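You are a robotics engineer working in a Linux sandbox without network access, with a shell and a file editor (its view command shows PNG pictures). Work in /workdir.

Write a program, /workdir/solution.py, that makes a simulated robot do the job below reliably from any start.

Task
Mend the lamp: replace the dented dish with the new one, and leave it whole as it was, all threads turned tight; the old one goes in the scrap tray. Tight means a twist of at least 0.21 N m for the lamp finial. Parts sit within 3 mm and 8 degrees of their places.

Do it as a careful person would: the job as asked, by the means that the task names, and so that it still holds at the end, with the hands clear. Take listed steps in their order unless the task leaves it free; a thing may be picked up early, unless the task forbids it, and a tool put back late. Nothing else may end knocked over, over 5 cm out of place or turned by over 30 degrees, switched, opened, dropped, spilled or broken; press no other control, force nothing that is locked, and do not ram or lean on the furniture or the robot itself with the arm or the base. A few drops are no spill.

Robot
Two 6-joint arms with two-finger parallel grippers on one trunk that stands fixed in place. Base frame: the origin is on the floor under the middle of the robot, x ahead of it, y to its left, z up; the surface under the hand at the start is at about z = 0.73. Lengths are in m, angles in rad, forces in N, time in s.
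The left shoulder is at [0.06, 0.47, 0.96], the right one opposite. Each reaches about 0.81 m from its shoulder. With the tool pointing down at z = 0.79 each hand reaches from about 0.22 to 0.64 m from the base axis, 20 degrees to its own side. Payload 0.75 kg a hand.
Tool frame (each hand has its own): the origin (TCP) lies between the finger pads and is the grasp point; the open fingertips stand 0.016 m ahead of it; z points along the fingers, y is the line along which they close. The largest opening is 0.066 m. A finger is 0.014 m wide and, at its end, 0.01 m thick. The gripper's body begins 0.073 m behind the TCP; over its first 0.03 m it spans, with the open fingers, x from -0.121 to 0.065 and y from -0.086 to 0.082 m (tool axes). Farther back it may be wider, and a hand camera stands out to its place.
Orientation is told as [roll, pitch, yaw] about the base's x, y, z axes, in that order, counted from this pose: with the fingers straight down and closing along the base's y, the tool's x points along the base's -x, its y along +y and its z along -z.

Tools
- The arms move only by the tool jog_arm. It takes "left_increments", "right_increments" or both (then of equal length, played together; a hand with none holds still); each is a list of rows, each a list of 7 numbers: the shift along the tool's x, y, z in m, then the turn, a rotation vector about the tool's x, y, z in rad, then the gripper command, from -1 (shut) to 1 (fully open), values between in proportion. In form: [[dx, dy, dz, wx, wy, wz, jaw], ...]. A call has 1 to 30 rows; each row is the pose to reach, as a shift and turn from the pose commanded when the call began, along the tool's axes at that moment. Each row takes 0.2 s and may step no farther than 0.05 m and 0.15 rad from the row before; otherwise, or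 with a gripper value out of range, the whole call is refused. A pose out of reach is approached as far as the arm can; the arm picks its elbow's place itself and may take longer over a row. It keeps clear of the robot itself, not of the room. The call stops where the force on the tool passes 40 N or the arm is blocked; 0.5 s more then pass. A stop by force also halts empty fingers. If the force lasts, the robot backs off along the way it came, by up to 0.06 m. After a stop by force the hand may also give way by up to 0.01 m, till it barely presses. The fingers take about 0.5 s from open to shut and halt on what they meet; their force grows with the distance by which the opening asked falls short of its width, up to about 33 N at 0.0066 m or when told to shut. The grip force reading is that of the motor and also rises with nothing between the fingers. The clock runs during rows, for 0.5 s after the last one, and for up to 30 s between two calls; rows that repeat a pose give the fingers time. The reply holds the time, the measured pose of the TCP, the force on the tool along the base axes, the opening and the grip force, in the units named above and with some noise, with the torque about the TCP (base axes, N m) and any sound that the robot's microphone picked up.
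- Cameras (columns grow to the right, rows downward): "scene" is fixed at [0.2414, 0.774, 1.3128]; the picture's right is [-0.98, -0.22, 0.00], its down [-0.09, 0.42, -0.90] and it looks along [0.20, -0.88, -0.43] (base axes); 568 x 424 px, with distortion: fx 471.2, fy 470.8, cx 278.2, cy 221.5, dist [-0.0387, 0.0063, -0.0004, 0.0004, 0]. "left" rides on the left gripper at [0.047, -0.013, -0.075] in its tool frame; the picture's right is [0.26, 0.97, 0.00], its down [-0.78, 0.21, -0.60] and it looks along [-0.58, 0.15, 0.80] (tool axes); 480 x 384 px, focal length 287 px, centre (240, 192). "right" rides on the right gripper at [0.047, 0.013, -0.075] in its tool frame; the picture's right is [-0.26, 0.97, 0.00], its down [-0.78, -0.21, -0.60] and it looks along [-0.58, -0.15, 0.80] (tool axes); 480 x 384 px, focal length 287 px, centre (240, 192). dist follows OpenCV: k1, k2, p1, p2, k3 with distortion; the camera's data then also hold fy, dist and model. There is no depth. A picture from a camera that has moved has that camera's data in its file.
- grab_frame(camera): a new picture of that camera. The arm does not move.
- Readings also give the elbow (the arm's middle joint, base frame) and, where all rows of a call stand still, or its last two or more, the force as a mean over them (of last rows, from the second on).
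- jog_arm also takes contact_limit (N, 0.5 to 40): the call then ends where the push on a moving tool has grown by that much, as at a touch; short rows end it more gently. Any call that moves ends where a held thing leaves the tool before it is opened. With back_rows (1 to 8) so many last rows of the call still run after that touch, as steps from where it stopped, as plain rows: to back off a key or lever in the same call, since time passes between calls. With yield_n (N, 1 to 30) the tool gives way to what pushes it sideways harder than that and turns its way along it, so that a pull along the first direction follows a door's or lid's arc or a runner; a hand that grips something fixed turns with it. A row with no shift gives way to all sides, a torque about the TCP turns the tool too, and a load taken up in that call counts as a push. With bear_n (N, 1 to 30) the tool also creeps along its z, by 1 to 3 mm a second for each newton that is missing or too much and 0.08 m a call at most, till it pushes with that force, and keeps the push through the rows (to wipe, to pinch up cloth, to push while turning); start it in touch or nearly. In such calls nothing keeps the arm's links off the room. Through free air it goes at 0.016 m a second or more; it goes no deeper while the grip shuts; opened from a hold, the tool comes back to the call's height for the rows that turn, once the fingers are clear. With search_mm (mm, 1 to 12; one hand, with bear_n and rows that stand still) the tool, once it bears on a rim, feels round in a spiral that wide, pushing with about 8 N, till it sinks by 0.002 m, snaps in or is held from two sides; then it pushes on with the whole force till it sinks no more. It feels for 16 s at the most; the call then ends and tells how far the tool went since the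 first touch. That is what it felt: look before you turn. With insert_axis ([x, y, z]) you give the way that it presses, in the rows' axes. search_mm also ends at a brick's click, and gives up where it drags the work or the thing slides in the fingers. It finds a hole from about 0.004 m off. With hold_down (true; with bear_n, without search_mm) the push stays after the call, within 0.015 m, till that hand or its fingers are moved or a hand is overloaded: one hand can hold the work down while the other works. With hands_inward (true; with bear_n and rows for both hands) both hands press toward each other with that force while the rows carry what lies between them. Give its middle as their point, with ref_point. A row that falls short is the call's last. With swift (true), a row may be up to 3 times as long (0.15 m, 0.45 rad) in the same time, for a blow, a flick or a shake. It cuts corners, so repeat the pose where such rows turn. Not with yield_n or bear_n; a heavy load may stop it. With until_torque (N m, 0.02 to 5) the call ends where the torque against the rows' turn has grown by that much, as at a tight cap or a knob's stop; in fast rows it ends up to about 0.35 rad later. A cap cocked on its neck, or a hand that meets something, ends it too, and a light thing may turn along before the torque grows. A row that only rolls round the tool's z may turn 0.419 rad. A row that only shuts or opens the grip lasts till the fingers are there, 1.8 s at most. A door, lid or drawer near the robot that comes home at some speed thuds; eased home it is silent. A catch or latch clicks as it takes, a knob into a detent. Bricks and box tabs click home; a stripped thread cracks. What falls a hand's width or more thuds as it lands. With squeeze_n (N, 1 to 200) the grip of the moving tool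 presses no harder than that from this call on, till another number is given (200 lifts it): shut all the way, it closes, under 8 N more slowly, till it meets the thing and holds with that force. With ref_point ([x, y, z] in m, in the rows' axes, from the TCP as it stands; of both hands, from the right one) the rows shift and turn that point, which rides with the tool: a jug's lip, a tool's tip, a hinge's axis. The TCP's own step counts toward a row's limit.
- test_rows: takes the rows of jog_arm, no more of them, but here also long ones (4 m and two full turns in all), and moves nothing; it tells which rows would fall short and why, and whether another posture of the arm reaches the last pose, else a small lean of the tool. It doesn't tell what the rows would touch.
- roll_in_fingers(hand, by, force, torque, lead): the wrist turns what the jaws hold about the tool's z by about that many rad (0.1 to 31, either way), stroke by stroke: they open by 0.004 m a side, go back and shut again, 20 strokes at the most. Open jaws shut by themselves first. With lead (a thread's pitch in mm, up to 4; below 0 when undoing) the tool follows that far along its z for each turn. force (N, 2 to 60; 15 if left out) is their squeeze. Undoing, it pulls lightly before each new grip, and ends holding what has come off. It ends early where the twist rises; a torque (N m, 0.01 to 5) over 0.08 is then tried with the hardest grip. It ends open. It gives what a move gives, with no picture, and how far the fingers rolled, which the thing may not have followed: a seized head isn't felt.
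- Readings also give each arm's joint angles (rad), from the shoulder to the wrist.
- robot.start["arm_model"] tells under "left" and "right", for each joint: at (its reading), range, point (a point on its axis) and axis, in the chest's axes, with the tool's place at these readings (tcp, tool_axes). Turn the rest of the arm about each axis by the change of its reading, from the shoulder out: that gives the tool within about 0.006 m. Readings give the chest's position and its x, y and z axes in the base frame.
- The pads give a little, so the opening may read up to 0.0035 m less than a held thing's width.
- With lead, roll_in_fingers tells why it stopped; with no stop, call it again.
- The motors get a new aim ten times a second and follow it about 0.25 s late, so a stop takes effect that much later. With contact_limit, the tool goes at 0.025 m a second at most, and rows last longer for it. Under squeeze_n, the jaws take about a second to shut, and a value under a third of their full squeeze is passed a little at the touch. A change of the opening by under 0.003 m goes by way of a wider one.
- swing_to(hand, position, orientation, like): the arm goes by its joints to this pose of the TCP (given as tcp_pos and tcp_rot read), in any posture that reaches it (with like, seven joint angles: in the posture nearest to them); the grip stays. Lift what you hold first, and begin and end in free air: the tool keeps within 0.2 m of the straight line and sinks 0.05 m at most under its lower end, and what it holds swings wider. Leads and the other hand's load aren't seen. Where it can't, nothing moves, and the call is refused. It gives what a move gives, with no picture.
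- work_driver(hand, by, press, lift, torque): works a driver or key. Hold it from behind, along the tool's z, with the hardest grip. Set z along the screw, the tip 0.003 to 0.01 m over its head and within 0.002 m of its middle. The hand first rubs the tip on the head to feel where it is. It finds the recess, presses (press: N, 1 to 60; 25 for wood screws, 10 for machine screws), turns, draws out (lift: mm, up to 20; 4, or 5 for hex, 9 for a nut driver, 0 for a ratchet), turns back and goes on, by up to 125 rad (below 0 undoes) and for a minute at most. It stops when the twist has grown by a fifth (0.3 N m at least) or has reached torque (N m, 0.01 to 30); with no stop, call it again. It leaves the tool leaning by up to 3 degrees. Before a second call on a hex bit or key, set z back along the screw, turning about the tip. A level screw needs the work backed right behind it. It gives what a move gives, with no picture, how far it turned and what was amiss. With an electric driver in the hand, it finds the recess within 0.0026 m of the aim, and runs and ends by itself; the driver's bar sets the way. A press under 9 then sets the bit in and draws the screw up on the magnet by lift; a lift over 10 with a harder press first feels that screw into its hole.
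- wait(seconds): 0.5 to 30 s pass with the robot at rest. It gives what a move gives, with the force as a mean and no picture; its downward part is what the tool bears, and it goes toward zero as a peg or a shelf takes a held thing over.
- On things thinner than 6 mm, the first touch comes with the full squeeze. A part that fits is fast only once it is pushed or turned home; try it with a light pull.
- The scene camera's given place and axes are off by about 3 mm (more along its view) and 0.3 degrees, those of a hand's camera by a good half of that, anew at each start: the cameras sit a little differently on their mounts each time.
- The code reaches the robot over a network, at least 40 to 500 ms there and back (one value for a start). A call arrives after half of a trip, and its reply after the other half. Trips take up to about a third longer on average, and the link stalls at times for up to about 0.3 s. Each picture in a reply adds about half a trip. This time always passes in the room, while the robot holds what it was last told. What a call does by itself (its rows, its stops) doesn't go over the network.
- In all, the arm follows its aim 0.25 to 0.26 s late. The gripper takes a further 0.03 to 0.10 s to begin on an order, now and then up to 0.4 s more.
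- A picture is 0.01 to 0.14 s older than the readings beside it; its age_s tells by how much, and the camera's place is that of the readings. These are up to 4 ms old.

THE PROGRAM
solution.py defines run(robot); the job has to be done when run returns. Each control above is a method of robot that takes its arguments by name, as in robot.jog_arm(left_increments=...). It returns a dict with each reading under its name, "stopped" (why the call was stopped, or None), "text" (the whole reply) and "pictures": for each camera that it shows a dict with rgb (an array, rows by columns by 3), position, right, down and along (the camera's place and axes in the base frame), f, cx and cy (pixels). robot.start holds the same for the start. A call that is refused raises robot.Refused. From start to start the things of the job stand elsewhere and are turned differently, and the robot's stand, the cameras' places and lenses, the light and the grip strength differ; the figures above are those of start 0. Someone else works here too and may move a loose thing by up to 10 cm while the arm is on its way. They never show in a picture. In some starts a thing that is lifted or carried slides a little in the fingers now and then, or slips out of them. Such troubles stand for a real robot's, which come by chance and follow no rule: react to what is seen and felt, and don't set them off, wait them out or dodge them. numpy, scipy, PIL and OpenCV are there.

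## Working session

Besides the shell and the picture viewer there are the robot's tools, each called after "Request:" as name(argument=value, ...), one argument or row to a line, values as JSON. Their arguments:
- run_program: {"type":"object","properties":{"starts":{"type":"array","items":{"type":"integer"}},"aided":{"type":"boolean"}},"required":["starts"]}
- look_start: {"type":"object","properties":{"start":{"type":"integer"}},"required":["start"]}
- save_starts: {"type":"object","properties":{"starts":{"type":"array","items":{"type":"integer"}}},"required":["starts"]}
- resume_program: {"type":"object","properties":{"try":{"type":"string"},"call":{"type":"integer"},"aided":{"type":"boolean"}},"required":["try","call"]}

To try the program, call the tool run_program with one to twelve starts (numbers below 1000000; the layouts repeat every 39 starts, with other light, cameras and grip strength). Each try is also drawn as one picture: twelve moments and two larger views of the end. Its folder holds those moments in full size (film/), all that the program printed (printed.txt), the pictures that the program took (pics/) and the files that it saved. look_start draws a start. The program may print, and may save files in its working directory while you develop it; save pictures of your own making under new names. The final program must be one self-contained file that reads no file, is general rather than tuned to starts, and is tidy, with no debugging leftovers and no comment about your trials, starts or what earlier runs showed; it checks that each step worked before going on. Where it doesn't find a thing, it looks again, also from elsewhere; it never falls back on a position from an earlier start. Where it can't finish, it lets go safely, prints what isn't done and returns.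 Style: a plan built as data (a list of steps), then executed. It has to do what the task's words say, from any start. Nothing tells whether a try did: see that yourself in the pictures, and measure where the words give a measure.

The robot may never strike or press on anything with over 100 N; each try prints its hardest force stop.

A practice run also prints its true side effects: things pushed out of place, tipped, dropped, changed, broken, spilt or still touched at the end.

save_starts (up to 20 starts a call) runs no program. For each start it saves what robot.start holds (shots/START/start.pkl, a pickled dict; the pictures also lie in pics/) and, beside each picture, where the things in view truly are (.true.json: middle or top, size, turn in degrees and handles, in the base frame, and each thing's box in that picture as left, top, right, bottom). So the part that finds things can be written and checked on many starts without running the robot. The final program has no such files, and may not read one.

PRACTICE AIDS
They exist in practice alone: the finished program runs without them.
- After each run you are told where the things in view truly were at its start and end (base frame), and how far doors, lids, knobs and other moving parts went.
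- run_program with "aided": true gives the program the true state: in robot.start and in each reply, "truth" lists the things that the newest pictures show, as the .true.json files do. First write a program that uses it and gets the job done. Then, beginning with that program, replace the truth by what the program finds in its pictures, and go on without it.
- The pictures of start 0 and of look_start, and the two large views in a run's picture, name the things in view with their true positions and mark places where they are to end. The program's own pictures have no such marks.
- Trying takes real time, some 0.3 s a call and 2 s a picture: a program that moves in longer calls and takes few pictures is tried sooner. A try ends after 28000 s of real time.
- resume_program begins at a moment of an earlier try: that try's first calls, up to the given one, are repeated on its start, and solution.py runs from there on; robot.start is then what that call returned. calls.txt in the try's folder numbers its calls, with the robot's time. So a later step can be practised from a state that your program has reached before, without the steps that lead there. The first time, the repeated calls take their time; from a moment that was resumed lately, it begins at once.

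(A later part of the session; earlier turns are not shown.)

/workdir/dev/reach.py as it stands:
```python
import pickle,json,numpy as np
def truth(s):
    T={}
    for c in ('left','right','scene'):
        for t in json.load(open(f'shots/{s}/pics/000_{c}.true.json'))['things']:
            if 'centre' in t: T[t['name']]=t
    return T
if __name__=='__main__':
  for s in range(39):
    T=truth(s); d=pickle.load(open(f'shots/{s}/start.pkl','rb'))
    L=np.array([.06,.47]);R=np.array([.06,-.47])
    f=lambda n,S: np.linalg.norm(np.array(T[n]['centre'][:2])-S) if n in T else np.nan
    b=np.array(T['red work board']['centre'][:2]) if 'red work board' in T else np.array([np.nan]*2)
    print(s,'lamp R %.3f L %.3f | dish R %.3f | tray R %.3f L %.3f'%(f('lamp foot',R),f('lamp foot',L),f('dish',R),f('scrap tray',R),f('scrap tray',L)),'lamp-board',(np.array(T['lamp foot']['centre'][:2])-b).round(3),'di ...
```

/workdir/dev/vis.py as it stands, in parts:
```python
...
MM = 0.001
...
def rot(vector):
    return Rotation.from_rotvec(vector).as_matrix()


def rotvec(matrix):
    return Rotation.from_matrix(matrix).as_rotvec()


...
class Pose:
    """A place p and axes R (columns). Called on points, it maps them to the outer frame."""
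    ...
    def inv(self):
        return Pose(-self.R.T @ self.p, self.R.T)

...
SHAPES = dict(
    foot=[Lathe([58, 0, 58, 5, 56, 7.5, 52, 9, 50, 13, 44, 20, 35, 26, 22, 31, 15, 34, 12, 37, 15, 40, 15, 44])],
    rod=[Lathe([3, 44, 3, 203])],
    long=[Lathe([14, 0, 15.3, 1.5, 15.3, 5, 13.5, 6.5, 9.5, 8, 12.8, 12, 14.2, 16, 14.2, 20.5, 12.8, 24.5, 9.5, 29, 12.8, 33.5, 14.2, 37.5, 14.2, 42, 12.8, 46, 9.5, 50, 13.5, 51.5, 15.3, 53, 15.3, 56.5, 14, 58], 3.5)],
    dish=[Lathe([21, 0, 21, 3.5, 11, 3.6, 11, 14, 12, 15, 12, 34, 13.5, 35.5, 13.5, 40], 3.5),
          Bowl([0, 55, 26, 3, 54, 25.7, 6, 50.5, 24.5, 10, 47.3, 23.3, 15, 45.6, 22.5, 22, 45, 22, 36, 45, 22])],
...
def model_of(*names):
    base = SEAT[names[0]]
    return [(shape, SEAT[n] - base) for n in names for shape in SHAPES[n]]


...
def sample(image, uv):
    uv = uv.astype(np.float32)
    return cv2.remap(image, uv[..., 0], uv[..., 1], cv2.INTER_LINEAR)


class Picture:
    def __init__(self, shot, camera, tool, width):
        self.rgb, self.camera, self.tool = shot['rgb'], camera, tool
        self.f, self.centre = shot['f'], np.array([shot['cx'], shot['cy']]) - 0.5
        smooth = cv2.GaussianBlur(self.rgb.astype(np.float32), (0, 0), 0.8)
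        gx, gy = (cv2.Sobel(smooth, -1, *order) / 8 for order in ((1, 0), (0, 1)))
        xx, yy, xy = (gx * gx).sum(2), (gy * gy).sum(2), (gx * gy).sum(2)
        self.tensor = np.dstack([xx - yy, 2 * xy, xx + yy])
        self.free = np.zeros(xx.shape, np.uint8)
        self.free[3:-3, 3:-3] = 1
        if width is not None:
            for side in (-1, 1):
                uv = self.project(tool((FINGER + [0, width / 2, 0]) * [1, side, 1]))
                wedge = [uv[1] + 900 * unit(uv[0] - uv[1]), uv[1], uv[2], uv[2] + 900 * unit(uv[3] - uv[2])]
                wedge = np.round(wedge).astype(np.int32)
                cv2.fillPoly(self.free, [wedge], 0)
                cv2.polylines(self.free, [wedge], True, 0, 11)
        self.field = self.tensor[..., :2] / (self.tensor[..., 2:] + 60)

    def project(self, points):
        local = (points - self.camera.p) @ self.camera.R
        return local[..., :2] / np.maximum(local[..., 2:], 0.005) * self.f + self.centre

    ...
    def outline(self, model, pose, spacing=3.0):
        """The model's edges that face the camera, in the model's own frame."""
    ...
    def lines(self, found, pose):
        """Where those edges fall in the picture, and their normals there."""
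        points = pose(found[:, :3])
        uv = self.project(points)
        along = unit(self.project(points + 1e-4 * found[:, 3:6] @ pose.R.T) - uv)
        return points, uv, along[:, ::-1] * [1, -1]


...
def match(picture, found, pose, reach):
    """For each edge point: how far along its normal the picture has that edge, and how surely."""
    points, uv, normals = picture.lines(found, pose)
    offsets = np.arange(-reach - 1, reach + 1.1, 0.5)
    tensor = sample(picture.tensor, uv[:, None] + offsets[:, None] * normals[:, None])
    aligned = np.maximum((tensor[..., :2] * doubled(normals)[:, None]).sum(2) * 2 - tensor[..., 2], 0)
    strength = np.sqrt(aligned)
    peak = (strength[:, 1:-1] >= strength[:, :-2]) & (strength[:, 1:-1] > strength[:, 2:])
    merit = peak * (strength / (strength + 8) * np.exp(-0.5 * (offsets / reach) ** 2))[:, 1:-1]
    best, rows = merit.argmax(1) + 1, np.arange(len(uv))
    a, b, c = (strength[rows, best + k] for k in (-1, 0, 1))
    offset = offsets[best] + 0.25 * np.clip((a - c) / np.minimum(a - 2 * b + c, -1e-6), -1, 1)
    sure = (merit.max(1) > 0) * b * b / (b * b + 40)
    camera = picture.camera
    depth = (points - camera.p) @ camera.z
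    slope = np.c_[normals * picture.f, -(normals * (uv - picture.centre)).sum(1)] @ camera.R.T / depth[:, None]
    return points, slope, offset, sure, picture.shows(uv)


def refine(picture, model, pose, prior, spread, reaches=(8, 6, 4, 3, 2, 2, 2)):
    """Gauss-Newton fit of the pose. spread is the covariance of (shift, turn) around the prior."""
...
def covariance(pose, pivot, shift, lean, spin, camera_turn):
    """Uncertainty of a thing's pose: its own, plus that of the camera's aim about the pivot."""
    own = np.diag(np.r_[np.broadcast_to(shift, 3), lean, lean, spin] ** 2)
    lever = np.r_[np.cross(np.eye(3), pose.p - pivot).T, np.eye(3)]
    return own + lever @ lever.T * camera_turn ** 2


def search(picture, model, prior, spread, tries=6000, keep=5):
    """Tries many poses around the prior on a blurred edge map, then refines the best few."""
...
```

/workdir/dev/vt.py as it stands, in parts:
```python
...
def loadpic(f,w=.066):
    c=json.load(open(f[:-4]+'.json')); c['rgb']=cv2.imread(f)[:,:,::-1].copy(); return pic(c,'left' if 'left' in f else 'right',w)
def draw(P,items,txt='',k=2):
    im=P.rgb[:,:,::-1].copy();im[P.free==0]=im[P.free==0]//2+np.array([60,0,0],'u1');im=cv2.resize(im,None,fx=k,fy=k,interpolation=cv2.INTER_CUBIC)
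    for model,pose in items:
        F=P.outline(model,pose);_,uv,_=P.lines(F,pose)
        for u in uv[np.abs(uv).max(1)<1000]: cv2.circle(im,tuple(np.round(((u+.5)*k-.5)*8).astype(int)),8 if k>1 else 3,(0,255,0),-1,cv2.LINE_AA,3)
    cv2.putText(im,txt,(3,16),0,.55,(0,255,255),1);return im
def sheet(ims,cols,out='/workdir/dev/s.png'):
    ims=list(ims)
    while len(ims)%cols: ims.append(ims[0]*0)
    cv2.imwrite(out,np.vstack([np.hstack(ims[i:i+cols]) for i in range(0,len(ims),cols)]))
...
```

View /workdir/dev/s.png

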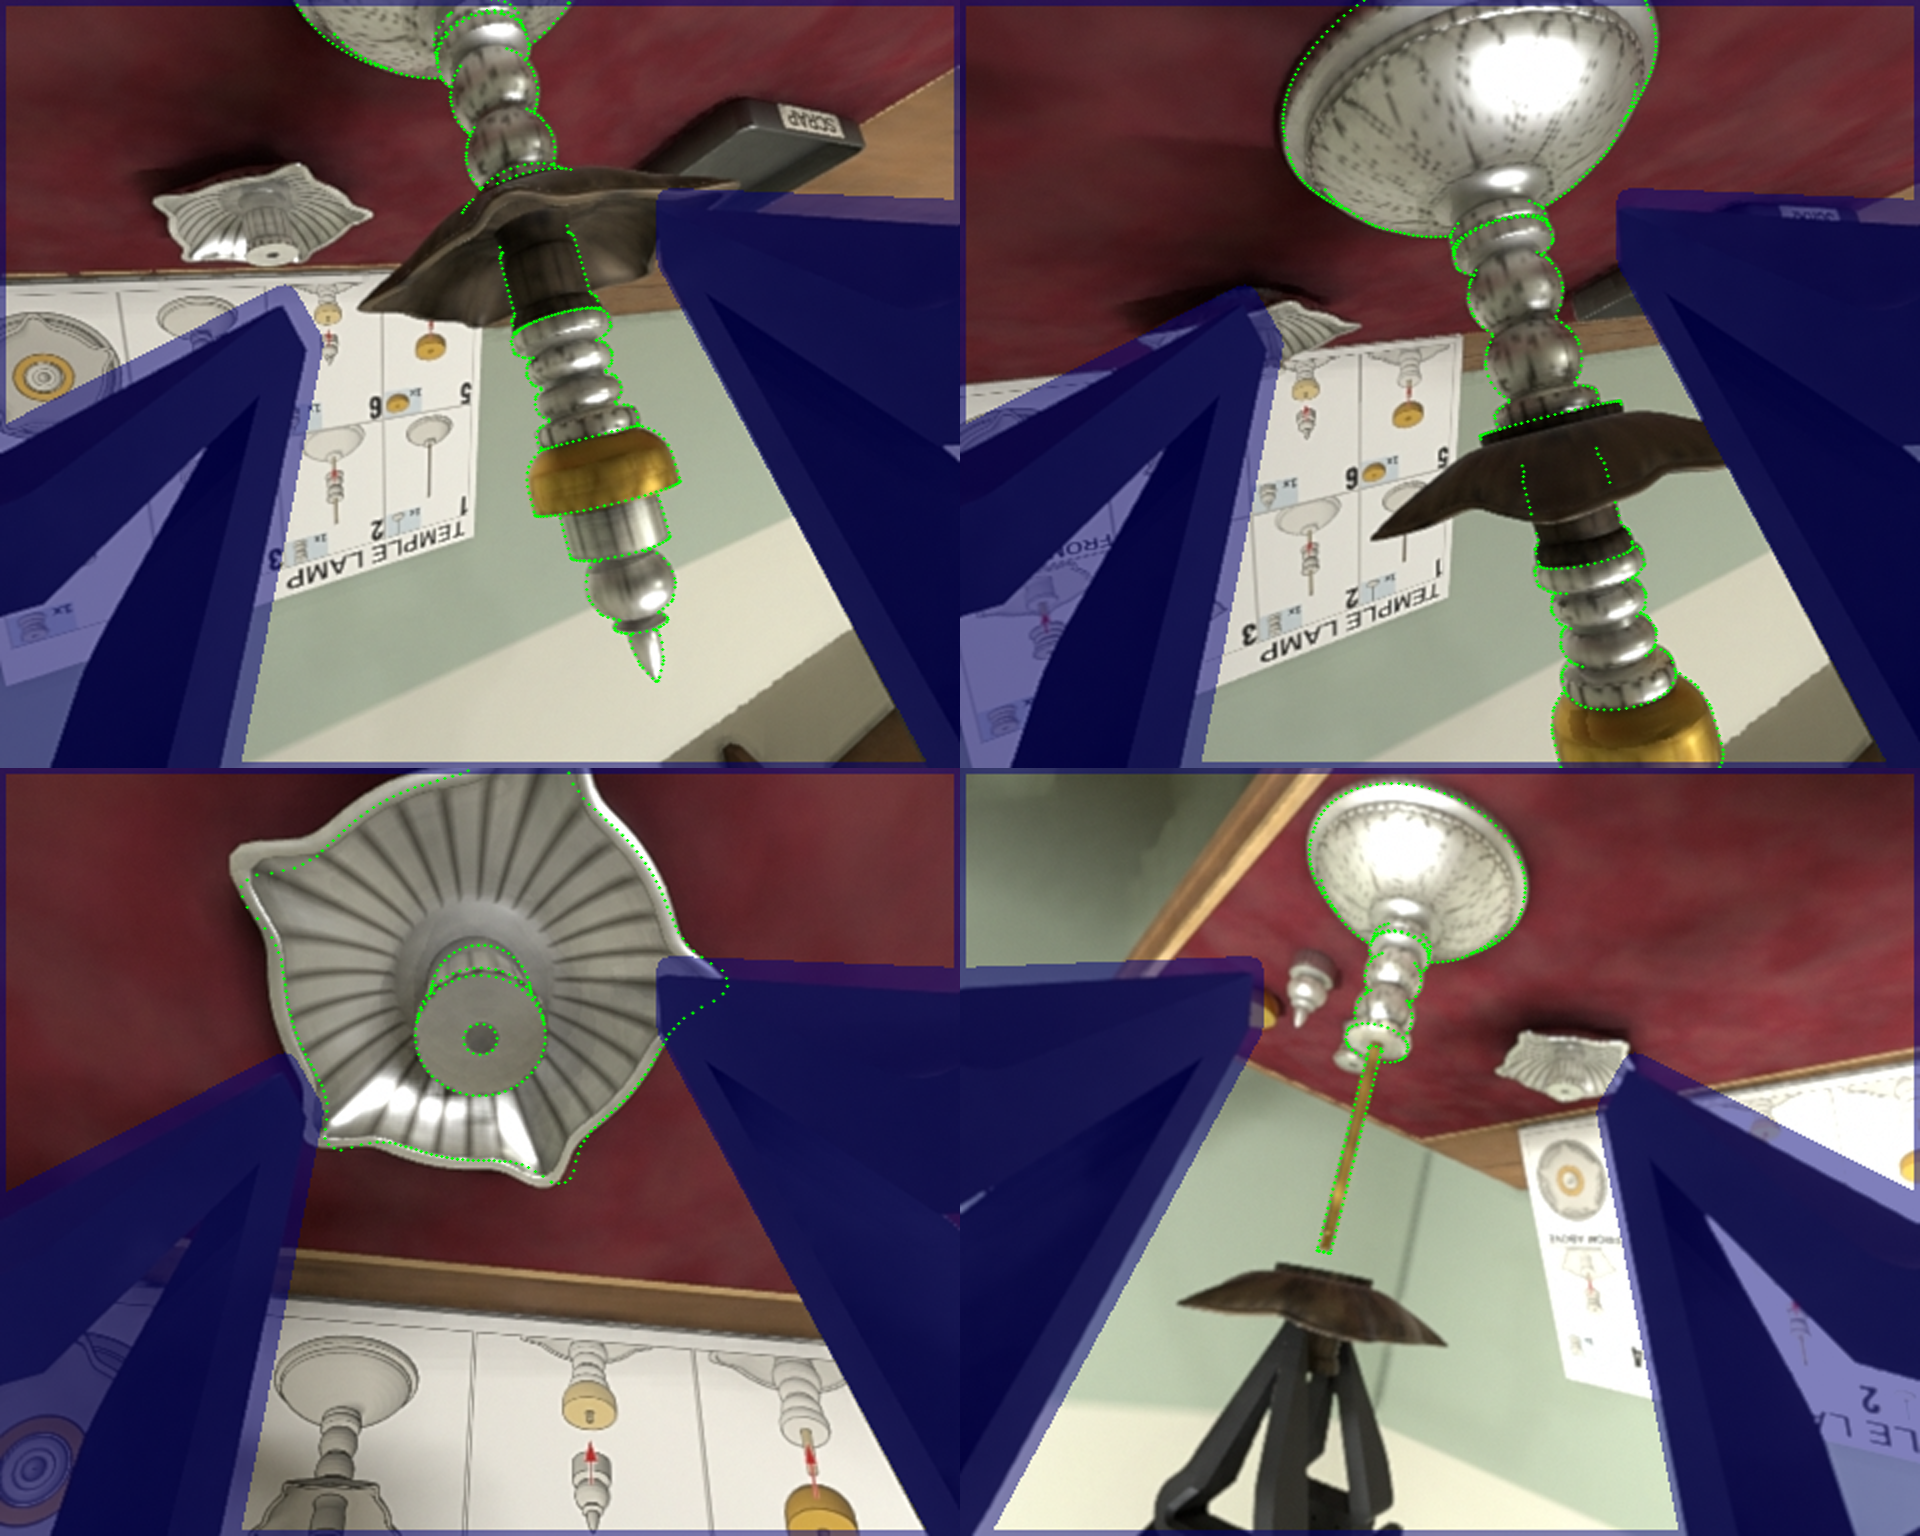

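```bash
cd /workdir; python - <<'E'
import re
s=open('dev/vis.py').read()
s=s.replace("""        self.field = self.tensor[..., :2] / (self.tensor[..., 2:] + 60)
""","""        self.red = np.clip((np.log(smooth + 8) @ np.float32([1, -2, 1]) - 0.15) / 0.35, 0, 1)
        self.field = self.tensor[..., :2] / (self.tensor[..., 2:] + 60)
""")
s=s.replace("""        return points, uv, along[:, ::-1] * [1, -1]
""","""        normals = along[:, ::-1] * [1, -1]
        outward = self.project(points + 1e-4 * found[:, 6:9] @ pose.R.T) - uv
        return points, uv, normals * np.where((outward * normals).sum(1) < 0, -1, 1)[:, None]
""")
s=s.replace("""    tensor = sample(picture.tensor, uv[:, None] + offsets[:, None] * normals[:, None])
""","""    across = uv[:, None] + offsets[:, None] * normals[:, None]
    tensor = sample(picture.tensor, across)
    onto_red = sample(picture.red, across + 2.5 * normals[:, None]) - sample(picture.red, across - 2.5 * normals[:, None])
    liking = 1 + 0.8 * onto_red * found[:, 6:9].any(1)[:, None]
""")
s=s.replace("merit = peak * (strength / (strength + 8) *","merit = peak * (liking * strength / (strength + 12) *")
s=s.replace("sure = (merit.max(1) > 0) * b * b / (b * b + 40)","sure = (merit.max(1) > 0) * b * b / (b * b + 40) * np.minimum(liking[rows, best], 1)")
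open('dev/vis.py','w').write(s)
E
cat > dev/rim.py <<'E'
from vt import *
from reach import truth
B=SHAPES['dish'][1]
B.table=np.array([0,57,26, 2.5,56.5,26, 5,53.5,25, 8,50,24, 12,47.5,23, 18,46.3,22.5, 26,46,22, 36,46,22]).reshape(-1,3)*[np.pi/180,MM,MM]
m=model_of('dish');D=Pose([.57,-.162,.745],rot([0,0,np.radians(-94)]))
data=[]
for f,w in(('005_start0/pics/013_right',.066),('005_start0/pics/015_right',.066),('005_start0/pics/021_right',.066),('005_start0/pics/023_right',.066),('009_start0/pics/090_right',.028),('009_start0/pics/104_right',.066),('009_start0/pics/112_right',.042),('009_start0/pics/133_right',.03),('009_start0/pics/145_right',.066),('009_start0/pics/136_right',.03)):
    P=loadpic('runs/'+f+'.png',w);C=covariance(D,P.tool.p,.004,.001,.1,.05)
    pose,sc,n=search(P,m,D,C);data.append([P,pose,D,C]);print(f,sc,n,np.degrees(rotvec(pose.R@D.R.T)))
for it in range(12):
    H=np.eye(16)*1/.003**2;g=np.zeros(16)
    for d in data:
        P,pose,D,C=d;pose,sc,n=refine(P,m,pose,D,C,(4,3,2));d[1]=pose
        F=P.outline(m,pose);pts,sl,off,sure,sh=match(P,F,pose,4 if it<6 else 2)
        rimp=F[:,9]==1;ang=np.arctan2(F[:,1],F[:,0]);o=np.abs((ang+np.pi/5)%(2*np.pi/5)-np.pi/5)
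        W=np.array([np.interp(o,B.table[:,0],np.eye(8)[k]) for k in range(8)]).T*rimp[:,None]
        sl0=sl@pose.R;Js=np.c_[W*(sl0[:,0]*np.cos(ang)+sl0[:,1]*np.sin(ang))[:,None],W*sl0[:,2:]]
        Jp=np.c_[sl,np.cross(pts-pose.p,sl)];w=sh*sure/(1+off**2)
        Hp=np.linalg.inv(Jp.T*w@Jp+np.linalg.inv(C));X=Js.T*w@Jp
        H+=Js.T*w@Js-X@Hp@X.T;g+=Js.T@(w*off)-X@Hp@(Jp.T@(w*off))
    st=np.linalg.solve(H,g);B.table[:,1]+=st[:8];B.table[:,2]+=st[8:]
print((B.table*[180/np.pi,1000,1000]).round(1).ravel().tolist())
for P,pose,D,C in data: print(refine(P,m,pose,D,C)[1:],(pose.p-D.p)*1000,np.degrees(rotvec(pose.R@D.R.T)))
sheet([draw(d[0],[(m,d[1])]) for d in (data[0],data[1],data[3],data[7])],2)
E
python dev/rim.py
```

```text
005_start0/pics/013_right 0.6800962562357592 210 [ -2.39  -2.01 -15.29]
005_start0/pics/015_right 0.6337924612686194 279 [ -2.63  -1.88 -15.76]
005_start0/pics/021_right 0.533295356706477 127 [ -0.81  -2.76 -12.04]
005_start0/pics/023_right 0.45878059858893716 139 [-0.19 -1.63 -0.59]
009_start0/pics/090_right 0.6502280948846406 136 [ -0.91  -3.26 -14.82]
009_start0/pics/104_right 0.6565569632799183 133 [ -0.85  -3.28 -14.94]
009_start0/pics/112_right 0.6438327400851603 135 [ -1.11  -3.28 -14.38]
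009_start0/pics/133_right 0.632307748632818 141 [ -1.09  -3.21 -14.58]
009_start0/pics/145_right 0.6737269156484507 133 [ -1.    -3.26 -14.92]
009_start0/pics/136_right 0.5286526497074636 178 [-1.02 -1.03 -2.55]
[0.0, 59.1, 21.6, 2.5, 58.6, 21.5, 5.0, 56.5, 21.5, 8.0, 53.5, 21.6, 12.0, 49.8, 21.6, 18.0, 48.0, 21.6, 26.0, 47.9, 21.6, 36.0, 47.9, 21.5]
(np.float64(0.8165833896744306), 207) [ 7.52 -7.47 -0.9 ] [ -2.46  -1.82 -15.55]
(np.float64(0.7782123496085664), 271) [ 6.09 -4.27 -1.04] [ -2.36  -2.16 -15.41]
(np.float64(0.6941769585258847), 125) [6.81 5.04 9.73] [ -2.03  -2.82 -14.02]
(np.float64(0.7860499541179345), 133) [-1.56 16.4   6.87] [ -1.61  -2.29 -13.11]
(np.float64(0.8028267330928569), 132) [16.33 -2.59  8.27] [ -1.31  -2.76 -15.34]
(np.float64(0.8034013440243926), 129) [16.7  -2.75  8.97] [ -1.28  -2.86 -15.32]
(np.float64(0.7675109145005166), 132) [15.42 -0.81  8.86] [ -1.46  -2.75 -15.07]
(np.float64(0.7642195842026237), 138) [15.77 -1.05  8.52] [ -1.36  -2.77 -15.13]
(np.float64(0.8131384727278375), 130) [16.48 -2.85  8.79] [ -1.4   -2.79 -15.4 ]
(np.float64(0.7583815263159419), 162) [-7.6   6.23 -3.93] [ -1.88  -1.32 -13.62]
```

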